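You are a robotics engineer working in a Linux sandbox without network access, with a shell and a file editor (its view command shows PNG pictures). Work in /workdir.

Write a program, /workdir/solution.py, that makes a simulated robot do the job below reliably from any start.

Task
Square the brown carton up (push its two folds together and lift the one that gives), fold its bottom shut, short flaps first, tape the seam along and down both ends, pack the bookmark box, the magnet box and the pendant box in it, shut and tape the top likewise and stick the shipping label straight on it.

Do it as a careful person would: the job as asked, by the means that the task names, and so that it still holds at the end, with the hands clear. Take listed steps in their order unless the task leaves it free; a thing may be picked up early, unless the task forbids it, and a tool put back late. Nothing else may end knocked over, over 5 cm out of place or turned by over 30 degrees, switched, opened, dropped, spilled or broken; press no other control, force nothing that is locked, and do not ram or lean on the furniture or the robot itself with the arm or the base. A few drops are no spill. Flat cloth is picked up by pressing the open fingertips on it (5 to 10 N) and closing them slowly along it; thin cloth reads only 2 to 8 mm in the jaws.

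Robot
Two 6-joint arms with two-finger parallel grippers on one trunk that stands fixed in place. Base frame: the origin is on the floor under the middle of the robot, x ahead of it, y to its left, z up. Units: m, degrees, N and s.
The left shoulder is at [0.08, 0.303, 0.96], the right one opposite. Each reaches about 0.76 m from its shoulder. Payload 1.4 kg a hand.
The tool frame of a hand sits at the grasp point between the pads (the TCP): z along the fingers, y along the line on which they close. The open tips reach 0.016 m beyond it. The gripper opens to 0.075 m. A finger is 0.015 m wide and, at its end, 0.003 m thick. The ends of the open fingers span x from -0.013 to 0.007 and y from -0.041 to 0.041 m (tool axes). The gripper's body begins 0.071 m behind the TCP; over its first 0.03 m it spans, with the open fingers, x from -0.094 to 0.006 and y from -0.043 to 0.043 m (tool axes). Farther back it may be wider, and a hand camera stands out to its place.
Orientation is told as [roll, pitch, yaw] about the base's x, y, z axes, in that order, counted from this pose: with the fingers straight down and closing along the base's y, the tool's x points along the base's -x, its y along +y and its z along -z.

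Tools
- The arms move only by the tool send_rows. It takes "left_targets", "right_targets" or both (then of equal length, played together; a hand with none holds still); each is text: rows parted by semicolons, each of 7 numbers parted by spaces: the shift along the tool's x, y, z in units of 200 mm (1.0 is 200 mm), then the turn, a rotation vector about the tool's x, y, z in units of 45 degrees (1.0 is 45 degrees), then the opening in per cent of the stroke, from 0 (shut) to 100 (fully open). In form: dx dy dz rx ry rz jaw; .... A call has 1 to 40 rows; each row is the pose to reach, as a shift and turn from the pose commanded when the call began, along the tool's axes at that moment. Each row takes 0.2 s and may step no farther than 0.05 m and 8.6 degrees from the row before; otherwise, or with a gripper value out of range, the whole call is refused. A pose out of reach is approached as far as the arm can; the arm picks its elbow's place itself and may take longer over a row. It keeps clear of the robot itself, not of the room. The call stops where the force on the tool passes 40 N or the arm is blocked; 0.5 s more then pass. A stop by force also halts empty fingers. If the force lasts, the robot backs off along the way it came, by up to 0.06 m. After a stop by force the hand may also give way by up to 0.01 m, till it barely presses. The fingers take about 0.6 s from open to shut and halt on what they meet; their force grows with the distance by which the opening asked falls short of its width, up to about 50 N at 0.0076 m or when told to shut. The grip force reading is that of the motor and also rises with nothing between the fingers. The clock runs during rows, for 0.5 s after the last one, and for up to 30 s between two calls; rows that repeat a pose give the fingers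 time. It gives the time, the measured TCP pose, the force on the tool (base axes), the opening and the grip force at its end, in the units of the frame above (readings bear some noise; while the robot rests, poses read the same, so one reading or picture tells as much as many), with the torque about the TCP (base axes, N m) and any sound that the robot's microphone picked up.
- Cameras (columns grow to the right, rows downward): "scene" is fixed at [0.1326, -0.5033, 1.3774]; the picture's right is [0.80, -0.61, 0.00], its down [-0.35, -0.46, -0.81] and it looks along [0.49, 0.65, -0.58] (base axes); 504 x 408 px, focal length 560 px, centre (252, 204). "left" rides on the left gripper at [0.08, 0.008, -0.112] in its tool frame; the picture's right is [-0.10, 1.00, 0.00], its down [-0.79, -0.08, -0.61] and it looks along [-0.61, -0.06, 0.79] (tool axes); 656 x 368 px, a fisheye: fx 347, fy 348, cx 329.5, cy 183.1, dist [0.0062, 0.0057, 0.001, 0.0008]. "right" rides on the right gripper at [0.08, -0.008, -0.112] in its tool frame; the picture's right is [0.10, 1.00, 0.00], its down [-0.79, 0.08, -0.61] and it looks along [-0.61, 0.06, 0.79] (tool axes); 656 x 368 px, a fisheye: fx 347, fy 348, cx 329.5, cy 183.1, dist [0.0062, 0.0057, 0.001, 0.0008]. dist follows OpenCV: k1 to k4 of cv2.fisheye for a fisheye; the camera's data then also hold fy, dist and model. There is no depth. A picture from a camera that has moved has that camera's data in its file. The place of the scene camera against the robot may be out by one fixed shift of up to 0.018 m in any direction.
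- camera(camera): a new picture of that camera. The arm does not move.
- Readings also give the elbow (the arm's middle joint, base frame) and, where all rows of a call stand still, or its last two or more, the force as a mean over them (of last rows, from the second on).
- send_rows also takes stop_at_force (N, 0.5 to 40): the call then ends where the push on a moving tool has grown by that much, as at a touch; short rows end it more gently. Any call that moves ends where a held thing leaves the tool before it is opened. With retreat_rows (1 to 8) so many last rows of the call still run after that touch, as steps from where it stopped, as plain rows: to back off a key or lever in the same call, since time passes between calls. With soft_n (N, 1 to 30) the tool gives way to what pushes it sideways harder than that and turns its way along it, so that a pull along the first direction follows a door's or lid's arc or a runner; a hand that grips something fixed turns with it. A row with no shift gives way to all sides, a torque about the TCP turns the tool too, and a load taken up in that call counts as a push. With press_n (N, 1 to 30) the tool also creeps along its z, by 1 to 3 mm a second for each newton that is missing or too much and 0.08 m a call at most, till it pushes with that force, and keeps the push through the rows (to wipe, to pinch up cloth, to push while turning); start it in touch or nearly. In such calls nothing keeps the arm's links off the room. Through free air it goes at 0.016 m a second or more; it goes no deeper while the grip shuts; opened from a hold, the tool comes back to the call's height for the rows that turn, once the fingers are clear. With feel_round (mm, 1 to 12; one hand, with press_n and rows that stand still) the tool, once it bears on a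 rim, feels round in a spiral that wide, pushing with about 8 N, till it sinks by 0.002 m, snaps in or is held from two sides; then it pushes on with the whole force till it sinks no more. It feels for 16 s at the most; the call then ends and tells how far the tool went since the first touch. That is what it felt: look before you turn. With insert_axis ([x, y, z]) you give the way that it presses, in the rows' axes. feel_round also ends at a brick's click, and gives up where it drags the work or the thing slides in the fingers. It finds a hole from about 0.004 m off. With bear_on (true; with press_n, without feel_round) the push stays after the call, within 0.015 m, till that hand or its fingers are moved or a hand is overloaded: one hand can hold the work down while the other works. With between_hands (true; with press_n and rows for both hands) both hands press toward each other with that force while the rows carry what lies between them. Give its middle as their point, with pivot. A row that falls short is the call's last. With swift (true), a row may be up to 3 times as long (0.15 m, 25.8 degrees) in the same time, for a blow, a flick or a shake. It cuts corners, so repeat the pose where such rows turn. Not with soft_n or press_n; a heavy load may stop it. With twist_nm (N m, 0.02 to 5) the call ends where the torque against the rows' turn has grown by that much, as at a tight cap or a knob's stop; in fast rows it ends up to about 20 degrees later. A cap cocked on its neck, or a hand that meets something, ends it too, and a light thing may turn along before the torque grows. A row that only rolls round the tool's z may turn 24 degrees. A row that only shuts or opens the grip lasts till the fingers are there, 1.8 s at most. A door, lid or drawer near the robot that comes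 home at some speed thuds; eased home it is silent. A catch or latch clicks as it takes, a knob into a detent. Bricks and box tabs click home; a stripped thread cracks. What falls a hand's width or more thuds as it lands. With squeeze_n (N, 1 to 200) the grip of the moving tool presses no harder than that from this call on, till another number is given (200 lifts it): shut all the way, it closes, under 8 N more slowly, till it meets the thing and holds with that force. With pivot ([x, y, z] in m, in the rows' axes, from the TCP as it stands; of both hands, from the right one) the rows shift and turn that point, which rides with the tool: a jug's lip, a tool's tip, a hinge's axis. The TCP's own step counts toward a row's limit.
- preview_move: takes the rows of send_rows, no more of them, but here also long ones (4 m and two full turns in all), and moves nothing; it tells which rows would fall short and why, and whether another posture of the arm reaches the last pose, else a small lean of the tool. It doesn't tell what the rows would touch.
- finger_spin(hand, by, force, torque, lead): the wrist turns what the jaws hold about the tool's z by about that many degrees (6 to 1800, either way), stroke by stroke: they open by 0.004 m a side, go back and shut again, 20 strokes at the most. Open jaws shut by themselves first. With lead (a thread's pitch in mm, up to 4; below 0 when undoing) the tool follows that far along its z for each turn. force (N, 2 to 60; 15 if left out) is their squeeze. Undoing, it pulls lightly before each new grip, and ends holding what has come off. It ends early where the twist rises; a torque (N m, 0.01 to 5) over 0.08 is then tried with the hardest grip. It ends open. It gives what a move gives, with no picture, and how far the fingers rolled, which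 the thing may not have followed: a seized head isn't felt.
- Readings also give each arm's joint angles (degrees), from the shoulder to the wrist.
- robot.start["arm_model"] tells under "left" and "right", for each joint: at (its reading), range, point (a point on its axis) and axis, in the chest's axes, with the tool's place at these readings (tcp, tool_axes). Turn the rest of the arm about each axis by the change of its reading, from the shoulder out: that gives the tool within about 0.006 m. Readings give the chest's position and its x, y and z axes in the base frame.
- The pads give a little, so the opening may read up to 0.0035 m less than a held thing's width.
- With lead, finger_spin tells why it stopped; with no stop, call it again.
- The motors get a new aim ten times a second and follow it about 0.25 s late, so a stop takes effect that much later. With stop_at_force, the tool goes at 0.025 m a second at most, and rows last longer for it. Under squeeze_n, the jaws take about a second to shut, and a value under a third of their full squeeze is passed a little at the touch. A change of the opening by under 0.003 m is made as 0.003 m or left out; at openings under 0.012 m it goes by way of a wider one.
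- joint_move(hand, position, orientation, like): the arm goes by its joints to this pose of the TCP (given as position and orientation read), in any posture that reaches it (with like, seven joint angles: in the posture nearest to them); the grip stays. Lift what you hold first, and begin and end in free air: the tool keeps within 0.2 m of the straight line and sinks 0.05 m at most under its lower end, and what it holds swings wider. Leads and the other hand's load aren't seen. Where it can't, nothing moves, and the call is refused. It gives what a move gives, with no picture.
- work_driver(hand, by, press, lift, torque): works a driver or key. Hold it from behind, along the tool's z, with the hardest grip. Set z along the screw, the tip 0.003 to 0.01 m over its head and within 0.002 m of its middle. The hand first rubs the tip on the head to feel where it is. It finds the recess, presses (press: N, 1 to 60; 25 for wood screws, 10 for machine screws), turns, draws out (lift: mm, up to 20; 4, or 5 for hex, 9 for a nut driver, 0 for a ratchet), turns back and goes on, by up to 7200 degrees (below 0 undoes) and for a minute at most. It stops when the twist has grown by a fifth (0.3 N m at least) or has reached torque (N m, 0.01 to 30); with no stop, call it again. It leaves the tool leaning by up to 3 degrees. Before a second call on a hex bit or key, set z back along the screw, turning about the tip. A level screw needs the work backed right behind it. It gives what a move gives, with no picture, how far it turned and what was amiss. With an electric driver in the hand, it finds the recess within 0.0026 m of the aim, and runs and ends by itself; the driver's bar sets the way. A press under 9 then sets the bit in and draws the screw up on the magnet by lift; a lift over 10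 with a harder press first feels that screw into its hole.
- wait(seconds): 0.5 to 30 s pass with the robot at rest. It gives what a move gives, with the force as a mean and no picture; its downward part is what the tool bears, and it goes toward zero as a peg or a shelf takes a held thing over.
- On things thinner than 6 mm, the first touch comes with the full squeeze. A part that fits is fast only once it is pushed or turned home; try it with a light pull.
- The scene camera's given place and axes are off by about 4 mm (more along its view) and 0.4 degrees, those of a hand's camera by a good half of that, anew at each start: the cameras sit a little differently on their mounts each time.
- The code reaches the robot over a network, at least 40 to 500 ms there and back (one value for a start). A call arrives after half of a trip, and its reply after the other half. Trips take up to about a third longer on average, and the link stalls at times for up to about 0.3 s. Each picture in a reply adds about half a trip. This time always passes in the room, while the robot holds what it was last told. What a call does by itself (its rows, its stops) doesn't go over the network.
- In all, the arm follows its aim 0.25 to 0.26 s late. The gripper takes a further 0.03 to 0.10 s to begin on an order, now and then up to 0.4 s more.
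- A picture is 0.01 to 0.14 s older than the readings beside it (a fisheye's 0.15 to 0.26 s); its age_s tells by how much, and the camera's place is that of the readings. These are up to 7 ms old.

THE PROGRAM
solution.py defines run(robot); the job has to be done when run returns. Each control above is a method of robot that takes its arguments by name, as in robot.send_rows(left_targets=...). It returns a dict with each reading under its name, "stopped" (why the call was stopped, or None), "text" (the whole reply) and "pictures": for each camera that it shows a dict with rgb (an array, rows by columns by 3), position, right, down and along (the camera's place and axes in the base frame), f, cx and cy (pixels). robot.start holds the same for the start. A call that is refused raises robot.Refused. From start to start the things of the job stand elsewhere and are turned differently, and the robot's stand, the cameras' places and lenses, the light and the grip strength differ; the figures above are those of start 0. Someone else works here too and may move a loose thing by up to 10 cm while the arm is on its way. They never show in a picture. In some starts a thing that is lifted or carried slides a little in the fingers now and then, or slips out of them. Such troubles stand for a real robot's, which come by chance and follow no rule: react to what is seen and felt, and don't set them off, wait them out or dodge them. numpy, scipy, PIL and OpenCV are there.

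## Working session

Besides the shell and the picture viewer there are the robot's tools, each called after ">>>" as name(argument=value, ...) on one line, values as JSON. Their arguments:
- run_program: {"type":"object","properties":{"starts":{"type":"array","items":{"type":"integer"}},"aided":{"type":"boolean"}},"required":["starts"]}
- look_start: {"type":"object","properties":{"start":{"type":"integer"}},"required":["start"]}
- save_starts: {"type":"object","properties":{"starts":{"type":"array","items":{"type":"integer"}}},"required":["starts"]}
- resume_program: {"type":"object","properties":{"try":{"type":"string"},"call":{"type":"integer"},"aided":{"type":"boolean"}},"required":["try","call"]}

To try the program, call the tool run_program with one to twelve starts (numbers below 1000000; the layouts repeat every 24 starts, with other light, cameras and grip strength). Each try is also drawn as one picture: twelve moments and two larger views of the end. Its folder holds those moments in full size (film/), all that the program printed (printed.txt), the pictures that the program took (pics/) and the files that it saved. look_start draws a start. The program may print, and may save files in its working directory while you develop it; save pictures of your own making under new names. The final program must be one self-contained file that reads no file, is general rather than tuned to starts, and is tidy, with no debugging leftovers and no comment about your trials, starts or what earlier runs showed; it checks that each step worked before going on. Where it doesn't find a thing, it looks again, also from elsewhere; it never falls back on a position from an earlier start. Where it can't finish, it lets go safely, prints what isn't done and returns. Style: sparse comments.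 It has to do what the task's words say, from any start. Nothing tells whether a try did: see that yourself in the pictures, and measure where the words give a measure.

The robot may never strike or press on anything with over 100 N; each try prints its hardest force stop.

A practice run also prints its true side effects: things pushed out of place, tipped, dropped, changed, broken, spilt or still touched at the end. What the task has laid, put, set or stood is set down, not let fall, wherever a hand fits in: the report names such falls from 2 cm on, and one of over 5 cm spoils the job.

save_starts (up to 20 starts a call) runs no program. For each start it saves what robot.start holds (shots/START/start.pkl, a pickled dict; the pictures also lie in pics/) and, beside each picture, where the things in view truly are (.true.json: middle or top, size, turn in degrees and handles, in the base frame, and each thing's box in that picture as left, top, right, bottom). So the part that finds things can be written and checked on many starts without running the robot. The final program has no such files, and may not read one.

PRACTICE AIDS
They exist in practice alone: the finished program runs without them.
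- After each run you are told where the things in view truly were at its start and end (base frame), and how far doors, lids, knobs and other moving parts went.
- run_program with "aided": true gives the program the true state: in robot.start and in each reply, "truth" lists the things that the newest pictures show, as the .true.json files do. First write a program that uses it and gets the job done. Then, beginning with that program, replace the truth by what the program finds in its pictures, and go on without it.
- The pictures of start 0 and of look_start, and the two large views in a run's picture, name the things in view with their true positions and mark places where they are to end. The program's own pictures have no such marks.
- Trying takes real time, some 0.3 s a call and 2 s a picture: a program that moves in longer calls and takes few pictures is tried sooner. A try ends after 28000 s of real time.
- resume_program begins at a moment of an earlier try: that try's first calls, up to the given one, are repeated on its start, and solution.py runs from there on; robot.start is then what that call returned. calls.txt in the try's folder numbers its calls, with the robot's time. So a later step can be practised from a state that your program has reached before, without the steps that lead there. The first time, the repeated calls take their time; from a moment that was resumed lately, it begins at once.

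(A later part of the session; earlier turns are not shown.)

View /workdir/v/m.png

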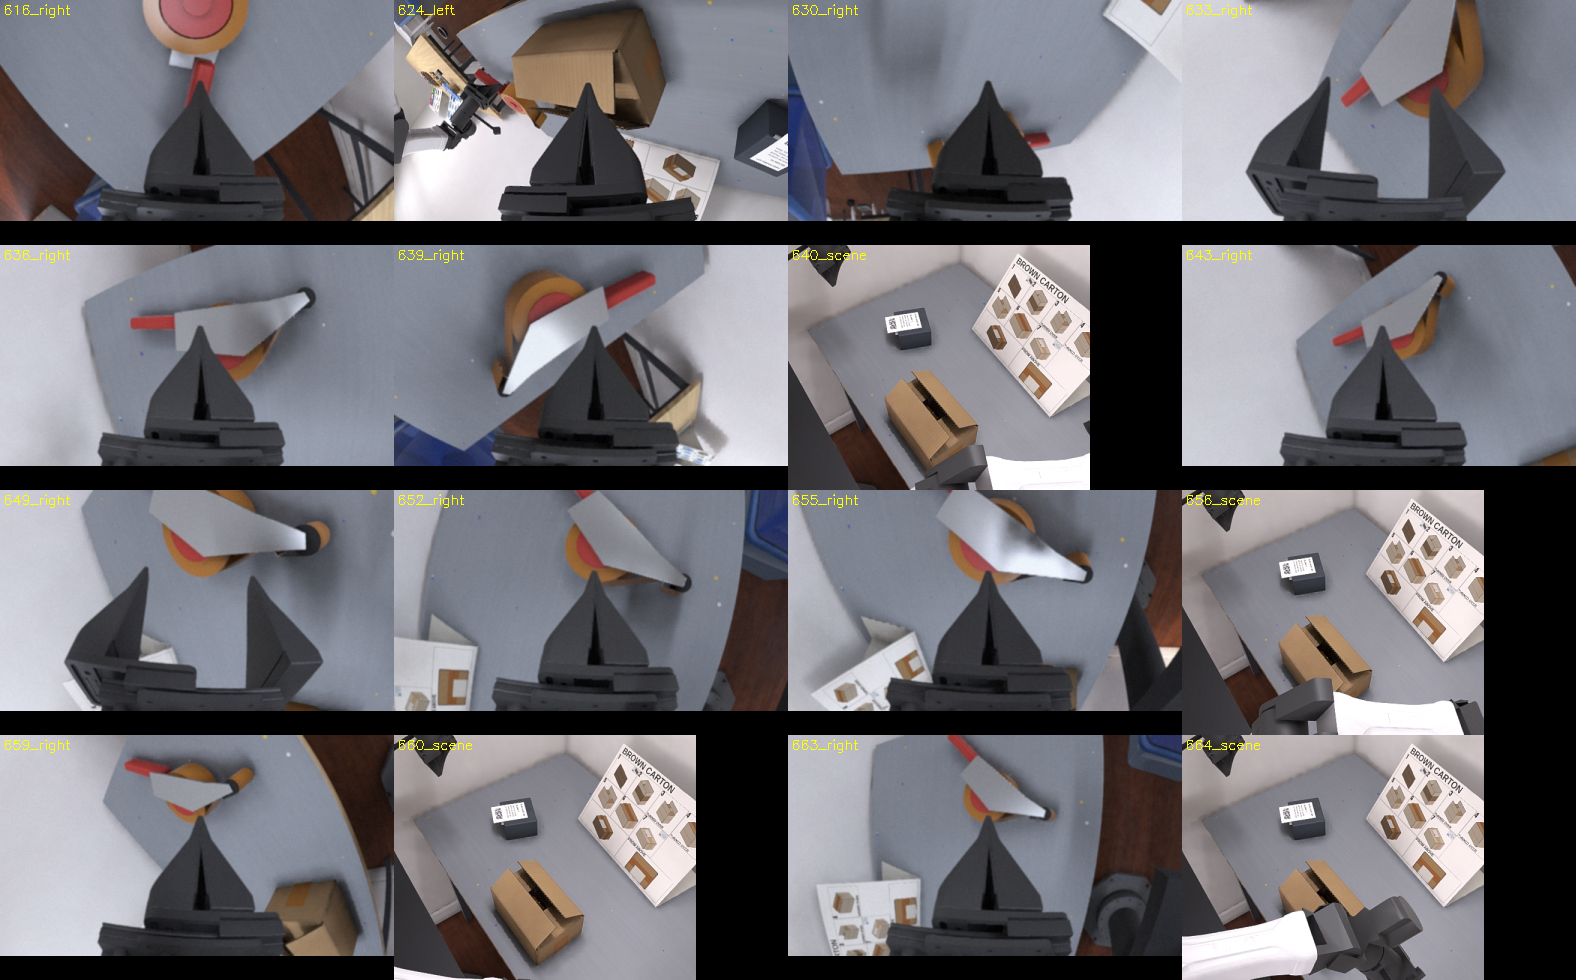

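View /workdir/runs/071_start50/film.png

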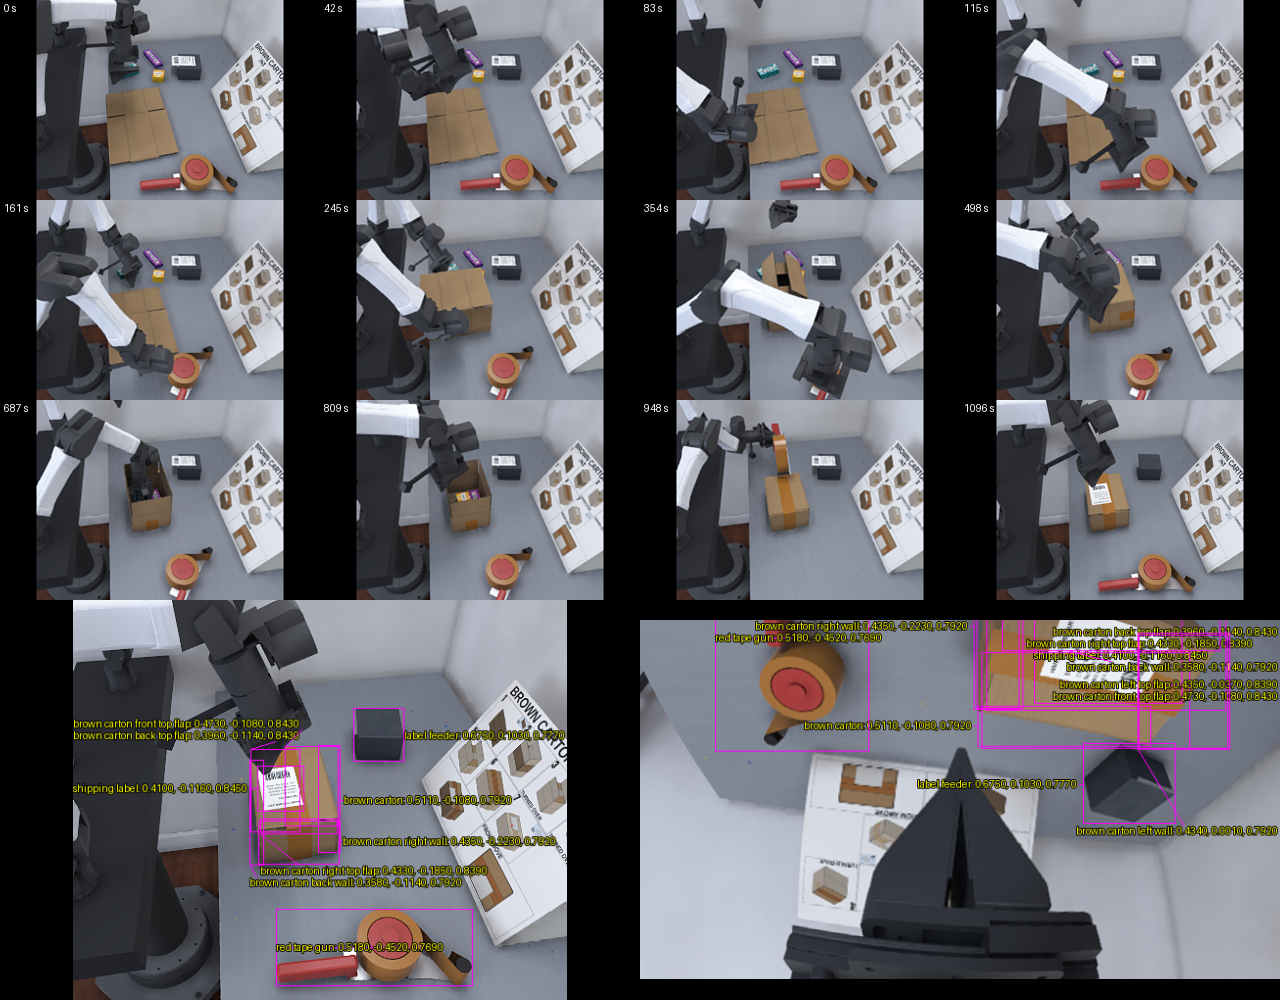

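```bash
cd /workdir; ls; wc -l src/*.py; cat src/l_gun.py
```

```text
__pycache__
build.py
calib_fit.pkl
crop.py
dev.py
dry.out
dry.py
e1.py
e2.py
e3.py
e4.py
e5.py
ed.py
go.sh
jx.py
layouts.pkl
lg.sh
marks.pkl
mont.py
olddev.py
pics
rl.py
runs
sh.sh
shots
sl.sh
solution.py
src
src_ctx10
src_ctx11
src_ctx12
src_ctx13
src_ctx7
src_ctx9
start0
t1.py
t10.py
t11.py
t12.py
t13.py
t14.py
t15.py
t16.py
t17.py
t18.py
t19.py
t2.py
t20.py
t21.py
t22.py
t23.py
t3.py
t30.py
t31.py
t32.py
t33.py
t34.py
t35.py
t36.py
t37.py
t38.py
t39.py
t4.py
t40.py
t41.py
t42.py
t43.py
t44.py
t45.py
t46.py
t47.py
t48.py
t49.py
t5.py
t50.py
t51.py
t52.py
t53.py
t54.py
t55.py
t56.py
t57.py
t58.py
t59.py
t5b.py
t6.py
t60.py
t61.py
t62.py
t63.py
t64.py
t65.py
t66.py
t67.py
t7.py
t8.py
t9.py
tx.py
v
   118 src/a_base.py
    90 src/b_arm.py
    84 src/c_cam.py
   140 src/d_rig.py
   112 src/e_space.py
   138 src/f_fit.py
   232 src/g_things.py
    97 src/h_calib.py
   191 src/i_poses.py
   253 src/j_place.py
   232 src/k_boxes.py
   209 src/l_gun.py
   490 src/m_job.py
  2386 total
# ---------------------------------------------------------------- the tape gun

GUN_JAW = 0.05
END, TAIL = HALF_L + 0.008, 0.052


class Gun(Boxes):
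    def gun_spot(self, keep_out):
        """A place and a turn in which the gun can be set down with one grasp and taken with the other."""
        blocks, home = self.blocks("gun"), self.gun_home
        spots = [flat_pose(home[0, 3] + x, home[1, 3] + y, yaw) for x in np.arange(-0.2, 0.081, 0.02)
                 for y in np.arange(-0.12, 0.061, 0.02) for yaw in range(40, 111, 7)]

        def score(G):
            balls = placed(G, GUN_BALLS)
            holds = [up(G @ grasp, z) for grasp in (TURNING, WORKING) for z in (0, 0.08)]
            return min(room("right", *holds) * 0.002, beside(balls, blocks + keep_out), self.on_table(balls[6:]) - 0.029, 0.022
                       ) - 0.03 * abs(G[1, 3] - home[1, 3]) - 0.01 * abs(G[0, 3] - home[0, 3])

        G, value = first_good(spots, score, 1)
        if value < 0:
            raise Failed("there is no room to turn the tape gun")
        return G

    def locate_gun(self, H):
        old = self.gun
        self.gun = self.inspect(lambda views: find_gun(views, old[:3, 3]), "tape gun", "right", H,
                                apply(old, (-0.04, -0.01, 0.045)), STROKE)

    def can_grasp(self, G, grasp):
        return self.slack("right", [G @ grasp, up(G @ grasp, 0.06)], self.blocks("gun"), GUN_JAW) > 0.004

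    def take_gun(self, grasp):
        """Tells whether the gun is in the hand, which then stands a little above its place."""
        rig = self.rig
        self.locate_gun(self.gun @ grasp)
        G = self.gun
        if not self.can_grasp(G, grasp):
            return False
        self.travel("right", up(G @ grasp, 0.06), jaw=GUN_JAW)
        if not rig.move(right=up(G @ grasp, 0.002), speed=0.05, hold=1, options=GENTLY):
            if 0.017 < rig.grip("right", 200) < 0.026:
                self.gun, self.carried = None, ("right", "gun", G, grasp)
                self.load["right"] = placed(inv(grasp), GUN_BALLS)
                rig.move(right=[bearing_gun(up(G, z), grasp) for z in (0.003, 0.04)], speed=0.05, hold=1)
                return True
        rig.release("right", GUN_JAW)
        rig.move(right=up(G @ grasp, 0.08))
        return False

    def put_gun(self, G):
        rig, grasp = self.rig, self.carried[-1]
        self.travel("right", bearing_gun(up(G, 0.04), grasp))
        rig.move(right=[bearing_gun(up(G, 0.002), grasp), up(G @ grasp, 0.002)], speed=0.04, hold=1)
        rig.release("right", GUN_JAW)
        self.gun, self.load["right"], self.carried = G, None, None
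        rig.move(right=up(rig.cmd["right"], 0.08))

    def turn_gun(self, G):
        """Bring the gun to this pose on the table, in stages if no one grasp does it, and see that it lies there."""
        def stage(now):
            turn = wrap(heading(now[:3, 0]) - heading(G[:3, 0]))
            holds = [grasp for grasp in GUN_GRASPS if self.can_grasp(now, grasp)]
            goals = [G @ flat_pose(0, 0, turn * s, 0) for s in (0, 0.25, 0.5, 0.75)]
            return next(((goal, grasp) for goal in goals for grasp in holds if self.can_grasp(goal, grasp)), None)

        for _ in range(8):
            off, plan = gap(self.gun, G), stage(self.gun)
            if off[0] < 0.02 and off[1] < 7:
                return
            if plan is None:
                self.drag_gun(lambda S: self.on_table(S[:3, 3]) > 0.08 and stage(S), lambda S: gap(S, G)[0] < off[0] - 0.08)
            elif self.take_gun(plan[1]):
                self.put_gun(plan[0])
                self.locate_gun(self.gun @ plan[1])
        raise Failed("the tape gun cannot be moved")

    def drag_gun(self, *tests):
        plan = next(filter(None, (self.drag_plan(self.gun, HUB, GUN_BALLS, self.blocks("gun"), test) for test in tests)), None)
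        if plan is None:
            raise Failed("the tape gun lies out of reach")
        before = self.gun
        self.locate_gun(before @ plan[1])
        if gap(before, self.gun)[0] < 0.02:
            self.drag(self.gun, plan[2], {plan[0]: plan[1]}, 11)
            self.gun = plan[2]
            self.locate_gun(self.gun @ plan[1])

    def hold_gun(self):
        for _ in range(4):
            if not self.can_grasp(self.gun, WORKING):
                self.turn_gun(self.gun_turned)
            if self.take_gun(WORKING):
                return
        raise Failed("the tape gun cannot be taken")

    def steadying_for(self, C, deck):
        """The gun's lean for the left end wall, and two poses for the left hand clear of it: one waiting, one holding."""
        sweeps, blocks = {}, self.blocks("carton")
        for lean in (56, 62, 68, 74, 80, 86):
            guns = [rolling(C, a, deck + z, lean) for a, z in ((-0.1, 0.012), (-0.13, 0), (-0.125, -TAIL), (-0.14, -TAIL))]
            body = np.vstack([placed(G, GUN_BALLS) for G in guns])
            if min(self.slack("right", [G @ WORKING for G in guns], blocks, 0.022), beside(body, blocks)) > 0.006:
                sweeps[lean] = np.vstack([body] + [arm_balls("right", self.rig.corrected("right", G @ WORKING, -1), 0.022) for G in guns])
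        if not sweeps:
            raise Failed("the tape gun does not reach the carton's left end")
        top, dice = [Block(up(C, deck / 2), (0.114, 0.079, deck / 2))], np.random.default_rng(0)
        low, high = vec(-0.06, -0.055, -70, 35, -120), vec(0.05, -0.03, 20, 80, 60)

        def score(style):
            poses = [steadying(C, deck + z, style) for z in (0, 0.025)]
            worst = min(room("left", *poses) * 0.001 - 0.01, beside(arm_balls("left", poses[0], 0), top) - 0.004)
            if worst < 0:
                return worst - 0.1, 0
            balls = arm_balls("left", self.rig.corrected("left", up(poses[0], 0.01), -1), 0)
            return max((min(apart(balls, sweep), 0.05) - 0.0003 * abs(lean - 68), lean) for lean, sweep in sweeps.items())

        style = max(dice.uniform(low, high, (200, 5)), key=score)
        best = score(style)
        for size in np.geomspace(0.1, 0.02, 150):
            trial = np.clip(style + (high - low) * dice.normal(0, size, 5), low, high)
            style, best = max((style, best), (trial, score(trial)), key=lambda pair: pair[1])
        print("   steadying", best, style)  # DEBUG
        if best[0] < 0.003:
            raise Failed("the left hand cannot steady the carton")
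        waits = [arm_frames("left", vec(a, b, 85, 55, 90, 0))[-1] for a in (10, 0, -8, -15) for b in (-10, -25)]
        aside = first_good(waits, lambda T: self.slack("left", [T], blocks, partner=sweeps[best[1]]), 0.04)[0]
        return best[1], aside, style

    def roller(self):
        return apply(inv(self.carton) @ self.rig.at["right"] @ inv(WORKING), ROLLER)

    def roll(self, *keys):
        """Lead the gun through keys of taping(); tells whether that ran out tape in one piece."""
        rig, rig.heard = self.rig, ""
        stop = rig.move(right=[taping(self.carton, *key) for key in keys], speed=0.04, turn=20, hold=1)
        print("     roll", (self.roller() * 1000).round(), (rig.force("right") + EZ * 4.7) @ self.carton[:3, :3], rig.heard)  # DEBUG
        return not stop and "rip" in rig.heard and "snap" not in rig.heard

    def meet_wall(self, along, height, lean, force, turn=0.0):
        """Press the roller on an end wall; returns where it meets it and whether the tape was heard to take."""
        takes = False
        for _ in range(3):
            takes |= self.roll((along, height, lean, force, 0 if along > 0 else 180, turn))
            before, along = along, self.roller()[0]
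            if abs(along - before) < 0.004:
                break
        return along, takes

    def first_half(self, deck, C):
        """Up the right end wall and along the seam, while the left hand keeps the flaps down."""
        rig, axle = self.rig, deck + 0.012
        self.travel("right", taping(C, END + 0.04, deck - TAIL + 0.01, 0))
        self.travel("left", astride(C, deck + 0.08), jaw=STROKE)
        rig.move(left=astride(C, deck + 0.02), speed=0.05)
        rig.move(left=[astride(C, deck + 0.005), astride(C, deck, 13)], speed=0.04, hold=1, jaw=0.044)
        for turn, lean in ((0, 0), (6, -4), (-6, -4), (0, -8), (11, -6), (-11, -6)):
            self.roll((END + 0.012, deck - TAIL, lean, 0, 0, turn))
            wall, good = self.meet_wall(END, deck - TAIL, lean, 6, turn)
            if good:
                break
        self.carton = C @ pose((wall - END, 0, 0))
        good = good and self.roll((END, deck - 0.005, lean, 6, 0, turn), (END - 0.002, axle + 0.002, lean / 2, 4.5, 15, turn / 2),
                                  (0.1, axle + 0.002, 0, 5, 70))
        if good and self.roller()[0] > 0.104:
            self.roll((0.106, axle + 0.016, 0), (0.098, axle + 0.012, 0), (0.098, axle, 0, 5))
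        good = (good and self.roller()[0] < 0.105 and self.roll((0.09, axle, 0, 9), (0.01, axle, 0, 10))
                and abs(self.roller()[2] - axle + 0.004) < 0.016)
        if not good:
            along, _, height = self.roller()
            self.roll((along + 0.012, height + 0.005, 0), (along + 0.02, deck + 0.1, 0))
        rig.move(left=[astride(C, deck + 0.005), astride(C, deck + 0.05, along=-0.11)], speed=0.08)
        return good

    def second_half(self, deck, C, lean, aside, style):
        """On along the seam and down the left end wall, where the left hand steadies the carton."""
        rig, axle = self.rig, deck + 0.012
        self.bulk = ((0, 0, deck / 2), (HALF_L, HALF_W, deck / 2))
        self.travel("left", aside, jaw=0.0)
        good = self.roll((-0.04, axle, lean * 0.15, 9), (-0.075, axle, lean * 0.5, 8), (-0.09, axle, lean, 7))
        if good:
            level = min(deck, self.roller()[2] - 0.008)
            self.travel("left", steadying(C, deck + 0.025, style))
            rig.move(left=[steadying(C, deck + 0.002, style), steadying(C, deck, style, 12)], speed=0.04, hold=1)
            for wide in (0.008, 0.018):
                self.roll((-0.11, axle, lean, 6), (-END - wide, level + 0.007, lean, 4), (-END - wide / 2, level - 0.013, lean, 2, 180))
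                wall = self.meet_wall(-END, level - 0.017, lean, 5)[0]
                if self.roller()[2] < level - 0.003:
                    break
            good = self.roller()[2] < level - 0.003 and self.roll((wall, level - TAIL, lean, 5.5, 180))
            self.roll((wall - 0.016, self.roller()[2], lean))
            rig.move(left=[steadying(C, deck + 0.002, style), steadying(C, deck + 0.018, style)], speed=0.06)
            self.travel("left", aside)
        self.roll((-0.138, max(self.roller()[2], deck - 0.01), lean), (-0.128, deck + 0.03, lean * 0.8),
                  (-0.1, deck + 0.075, lean * 0.5), (-0.05, deck + 0.105, lean * 0.2))
        return good

    def tape(self, form):
        """One strip from wall to wall, torn off as the gun leaves; the carton takes the form only if that is whole."""
        self.hold_gun()
        C, deck = self.carton, form.height
        self.measure("left")
        if gap(C, self.carton)[0] < 0.02 and gap(C, self.carton)[1] < 7:
            self.carton = C
            plan = self.steadying_for(C, deck)
            good = self.first_half(deck, C) and self.second_half(deck, C, *plan)
            self.rig.look("scene"); print("   taped", good, angles())  # DEBUG
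            self.set_carton(self.carton, form if good else AJAR[form])
        self.put_gun(self.gun_turned)
```

```bash
cd /workdir; cat src/g_things.py
```

```text
# ---------------------------------------------------------------- the things and how they are found

BOXES = {"bookmark": ("purple", vec(0.15, 0.045, 0.022)), "magnet": ("teal", vec(0.1, 0.052, 0.03)),
         "pendant": ("yellow", vec(0.054, 0.054, 0.034))}
LABEL_HALF, FEEDER_TOP = vec(0.057, 0.038), 0.075
HALF_L, HALF_W = 0.1135, 0.0785
FOLD_A, FOLD_B, FLAP_END = -0.11, 0.26, 0.126


def flat_edges():
    low, high = 0.0068, 0.0122
    rims = [strand((FOLD_B, -0.048, high), (FOLD_B, 0.048, high), EX), strand((FOLD_A, -0.048, low), (FOLD_A, 0.048, low), -EX)]
    slots = []
    for s in (-1, 1):
        rims += [strand((FOLD_A, s * 0.1238, low), (0.04, s * 0.1238, high), s * EY),
                 strand((0.042, s * FLAP_END, high), (FOLD_B, s * FLAP_END, high), s * EY),
                 strand((0.258, s * 0.052, high), (0.258, s * 0.124, high), EX),
                 strand((-0.106, s * 0.052, low), (-0.106, s * 0.124, low), -EX)]
        slots.append(strand((0.04, s * 0.052, high), (0.04, s * 0.124, high), EX))
    return np.vstack(rims), np.vstack(slots)


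FLAT_RIMS, FLAT_SLOTS = flat_edges()


def around(T, spread, step):
    return heading(T[:3, 0]) + np.arange(-spread, spread + 1, step)


def sharpest(views, point, count=3):
    """The views that see a point and its surroundings from nearest and steepest."""
    ring = point + np.array([(0, 0, 0)] + [(0.05 * cos(a), 0.05 * sin(a), 0) for a in range(0, 360, 45)])

    def merit(view):
        ray = view.T[:3, 3] - point
        return (1 - sample(view.hidden, view.project(ring), 1.0).mean()) ** 3 * ray[2] / norm(ray) ** 2

    return sorted(views, key=merit, reverse=True)[:count]


def pixels(view, T, length):
    return int(np.clip(view.f[0] * length / norm(view.T[:3, 3] - T[:3, 3]), 3, 31))


def spot_flat(views, near=None, spread=0.0):
    middle = (FOLD_A + FOLD_B) / 2
    yaws = np.arange(-165, -15, 3) if near is None else around(near, 12, 2)
    T, score = search(views, "brown", TABLE + 0.01, lambda x, y: rectangle(x, y, (FOLD_B - middle, FLAP_END), 0.03),
                      0.26, yaws, None if near is None else apply(near, (middle, 0, 0)), spread)
    return T @ pose((-middle, 0, 0)) if score > 0.25 else None


def find_flat(views):
    T = spot_flat(views)
    if T is not None:
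        T, share = refine(views, [v.field("warm") for v in views], FLAT_RIMS, T)
        return T if share > 0.45 else None


def box_field(view, colour, T):
    """A box's pixels: those of about its colour, and its print, which is brighter than the table round it."""
    ring = view.project(apply(T, [(r * cos(a), r * sin(a), 0) for r in (0.07, 0.1) for a in range(0, 360, 10)]))
    grey = (sample(view.saturation, ring) < 0.15) & (sample(view.hidden, ring, 1.0) < 0.01)
    table = np.median(sample(view.light, ring)[grey] if grey.any() else view.light)
    vivid = (np.abs(wrap(view.hue - HUES[colour][0])) < 40) * (view.saturation / HUES[colour][2] - 0.25) / 0.6
    return filled(np.clip(np.maximum(vivid, (view.light - table - 0.15) / 0.3), 0, 1), pixels(view, T, 0.01))


def find_box(views, name, near=None, spread=0.14):
    colour, size = BOXES[name]
    T, score = search(views, colour, TABLE + size[2] * 0.8, lambda x, y: rectangle(x, y, size / 2), size[0] / 2 + 0.04,
                      np.arange(0, 90 if size[0] == size[1] else 180, 6), near, spread, 7, 0.1)
    if score < 0.18:
        return None
    views = sharpest(views, T[:3, 3])
    corners = size * np.array([(x, y, z) for x in (-0.5, 0, 0.5) for y in (-0.5, 0.5) for z in (0, 1)])
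    starts = [vec(0, 0, yaw) for yaw in ((0, -30, 30) if size[0] == size[1] else (0,))]
    for some in (views, views[:1])[:len(views)]:
        fields = [box_field(v, colour, T) for v in some]
        covers = [coverage(v, f, 2) for v, f in zip(some, fields)]
        x = highest(climb(lambda x: sum(c(apply(slid(T, x), corners)) for c in covers), x, np.diag([3, 3, 2])) for x in starts)[1]
        found, share = refine(some, fields, cuboid(size * (-0.5, -0.5, 0), size * (0.5, 0.5, 1), 0.004), slid(T, x), (6, 4, 3))
        print(f"      box {name} {len(some)} {score:.2f} {x} {share:.2f}")  # DEBUG
        if share > 0.45:
            return found
    return None


INSIDE = np.array([(x, y, 0.035) for x in np.linspace(-0.1, 0.1, 21) for y in np.linspace(-0.065, 0.065, 14)])


def box_area(view, name, C):
    """How much of a box's colour shows inside the carton, as a share of the box's top."""
    colour, size = BOXES[name]
    area = sample(view.field(colour, 9), view.project(apply(C, INSIDE))).sum() * 1e-4
    print(f"      inside {name} {area / (size[0] * size[1]):.2f}")  # DEBUG
    return area / (size[0] * size[1])


HUB = vec(0.037, 0.0075, 0.055)
GUN_EDGES = np.vstack([circle(HUB, 0.038), cuboid((-0.152, -0.0285, 0.013), (-0.03, -0.0075, 0.045))])
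GUN_EDGES = GUN_EDGES[GUN_EDGES[:, 0] != -0.03]


def find_gun(views, near=None, spread=0.14):
    def stencil(x, y):
        hub, handle = np.hypot(x - HUB[0], y - HUB[1]), rectangle(x + 0.09, y + 0.018, (0.06, 0.011))
        return np.where(hub < 0.062, (hub < 0.036) * 0.6 - (hub > 0.043), handle)

    T, score = search(views, "red", TABLE + 0.048, stencil, 0.18, np.arange(-180, 180, 5), near, spread)
    if score < 0.25:
        return None
    views = sharpest(views, T[:3, 3])
    T, share = refine(views, [v.field("red", 3) for v in views], GUN_EDGES, T)
    return T if share > 0.4 else None


def find_label(views, near=None, spread=0.14):
    """The label's pose on the table below it; x runs from its free end into the feeder."""
    def stencil(x, y):
        shape = rectangle(x, y, LABEL_HALF, 0.014)
        return shape * ((shape > 0) | (x > -0.025))

    T, score = search(views, "white", TABLE + FEEDER_TOP, stencil, 0.095, np.arange(-100, 101, 5), near, spread)
    return fit_label(sharpest(views, T[:3, 3] + EZ * FEEDER_TOP), T, (12, 8, 5, 3)) if score > 0.4 else None


def fit_label(views, T, reaches=(30, 20, 10, 6, 3)):
    (a, b), z = LABEL_HALF, FEEDER_TOP
    edges = np.vstack([strand((-a, s * b, z), (a, s * b, z), s * EY, step=0.004) for s in (-1, 1)]
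                      + [strand((s * a, -b, z), (s * a, b, z), s * EX, step=0.004) for s in (-1, 1)])
    T, share = refine(views, [v.field("white", pixels(v, T, 0.012)) for v in views], edges, T, reaches, rise=True)
    return T if share > 0.5 else None


def white_at(view, point, size=0.02):
    """Whether label paper shows round this point."""
    around_it = point + np.stack([*np.meshgrid(*[np.linspace(-size, size, 11)] * 2), np.zeros((11, 11))], -1)
    return sample(view.field("white", 13), view.project(around_it)).mean() > 0.5


def find_table_edge(views, flat):
    """A pose on the table's front edge with x pointing onto the table."""
    centre = apply(flat, (0.075, 0, 0))
    image, seen, cells = level_map(views, [v.field("floor") for v in views], TABLE, centre - 0.45, centre + 0.45)
    points, floor = cells[seen > 0] - centre, image[seen > 0] > 0.4
    best = (0, None)
    for yaw in np.arange(-70, 71, 2.0):
        rows = np.round(points @ vec(cos(yaw), sin(yaw), 0) / GRID).astype(int) + 200
        count = np.bincount(rows, floor, 400)
        step = np.convolve(count, [-1] * 4 + [1] * 4, "same")
        if step.max() > best[0]:
            best = (step.max(), flat_pose(*centre[:2], yaw) @ pose(((step.argmax() - 200.5) * GRID, 0, 0)))
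    return best[1] if best[0] > 60 else None


class Form:
    """A state of the opened carton: its outline, its tube's axis and where its walls lie on that."""

    def __init__(self, half_width, height, axis, walls, gable=0.0, limp=False):
        self.height, self.across, self.limp = height, 3 - axis, limp
        self.half = vec(HALF_L, half_width, (height + gable) / 2)
        edges = cuboid((-HALF_L, -half_width, 0), (HALF_L, half_width, height))
        on_walls = (edges[:, axis] > walls[0]) & (edges[:, axis] < walls[1])
        self.edges = edges[(edges[:, 3 + axis] == 0) & (edges[:, 2] < height - gable + 0.001) | on_walls]
        ridges = [(x, y, height + gable) for x in (-0.11, 0, 0.11) for y in (-0.016, 0.016)]
        self.hull = np.vstack([edges[::4, :3], ridges])

    def placed(self, T, x):
        """The frame after a shift (mm), a turn and a shear (degrees), and a lift (mm)."""
        shear = np.eye(4)
        shear[0, self.across], shear[self.across, self.across] = sin(x[3] * self.limp), cos(x[3] * self.limp)
        return slid(T, x[[0, 1, 2, 4]]) @ shear


TUBE = Form(FLAP_END, 2 * HALF_W, 1, (-0.05, 0.05), limp=True)
TALL = Form(HALF_W, 2 * FLAP_END, 2, (0.076, 0.177), limp=True)
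UPTURNED, LYING = Form(HALF_W, 0.179, 2, (0.076, 0.177)), Form(0.0895, 2 * HALF_W, 1, (-0.013, 0.09))
OPEN, SHUT = Form(HALF_W, 0.179, 2, (0, 0.103)), Form(HALF_W, 0.106, 2, (0, 0.106))
AJAR = {UPTURNED: Form(HALF_W, 0.179, 2, (0.076, 0.17), 0.046), SHUT: Form(HALF_W, 0.106, 2, (0, 0.097), 0.046)}


TAILS = {UPTURNED: ((0, 0.169), (0, 0.141), EY), LYING: ((0.08, HALF_W), (0.052, HALF_W), EZ),
         OPEN: ((0, 0.01), (0, 0.038), EY), SHUT: ((0, 0.096), (0, 0.068), EY)}


def tail_line(form, hand):
    """Where the tape's tail lies on the hand's end wall: its two ends and the way across it."""
    a, b, across = TAILS[form]
    return (MIRROR[hand] * HALF_L, *a), (MIRROR[hand] * HALF_L, *b), across


def seam_line(deck):
    return (-0.1, 0, deck), (0.1, 0, deck), EY


def find_carton(view, form, near):
    """The opened carton's pose, its shear in degrees and the share of its outline that fits."""
    field = view.field("brown", 5)
    cover = coverage(view, field, 4)
    moves = np.vstack([np.diag([8, 8, 3, 3, 0])[:4], (-4, 0, 0, 3, 0)])

    def overlap(x):
        return cover(apply(form.placed(near, x), form.hull)) - 0.5 * abs(x[3]) if abs(x[3]) <= 88 else -1e9

    def settle_on_edges(first):
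        x = first
        for reach in (14, 8, 4, 3):
            marks, scale = trace(view, field, form.edges, form.placed(near, x), reach), max(1.0, reach / 4)
            x = least_squares(lambda x: np.r_[scale * np.arctan(misfit(view, marks, form.placed(near, x)) / scale),
                                              (x - first) / (10, 10, 4, 3, 1.2)], x, max_nfev=25).x
        return (np.abs(misfit(view, marks, form.placed(near, x))) < 2.5).sum() / max(marks[3], 50), x

    starts = [np.zeros(5)] + [vec(a, 0, 0, shear, 0) for a in (-80, 0) for shear in (35, 70) if form is TUBE]
    share, x = settle_on_edges(highest(climb(overlap, x, moves) for x in starts)[1])
    print(f"      fit {view.name} {x.round(1)} {share:.2f}")  # DEBUG
    return slid(near, (x[0], x[1], x[2] - x[3] / 2 * (form is TALL))), x[3], share


def tape_marks(view, C, a, b, across):
    """How many of 15 points on a line on the carton show tape, by its stronger colour, and how many are in sight."""
    uv = view.project(apply(C, chain(a, b, 15)[:, None] + np.outer((-0.042, -0.008, 0.008, 0.042), across)))
    strength, seen = sample(view.saturation, uv), sample(view.hidden, uv, 1.0).max(1) < 0.01
    card = max(0.25, np.median(strength[seen][:, ::3].max(1))) if seen.any() else 1.0
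    shows = strength[:, 1:3].max(1) > 1.25 * card
    print(f"      tape {view.name} {(shows & seen).sum()}/{seen.sum()}", strength[seen].mean(0) if seen.any() else "")  # DEBUG
    return vec((shows & seen).sum(), seen.sum())


def tape_share(view, C, *line):
    shows, seen = tape_marks(view, C, *line)
    return shows / max(seen, 5)
```

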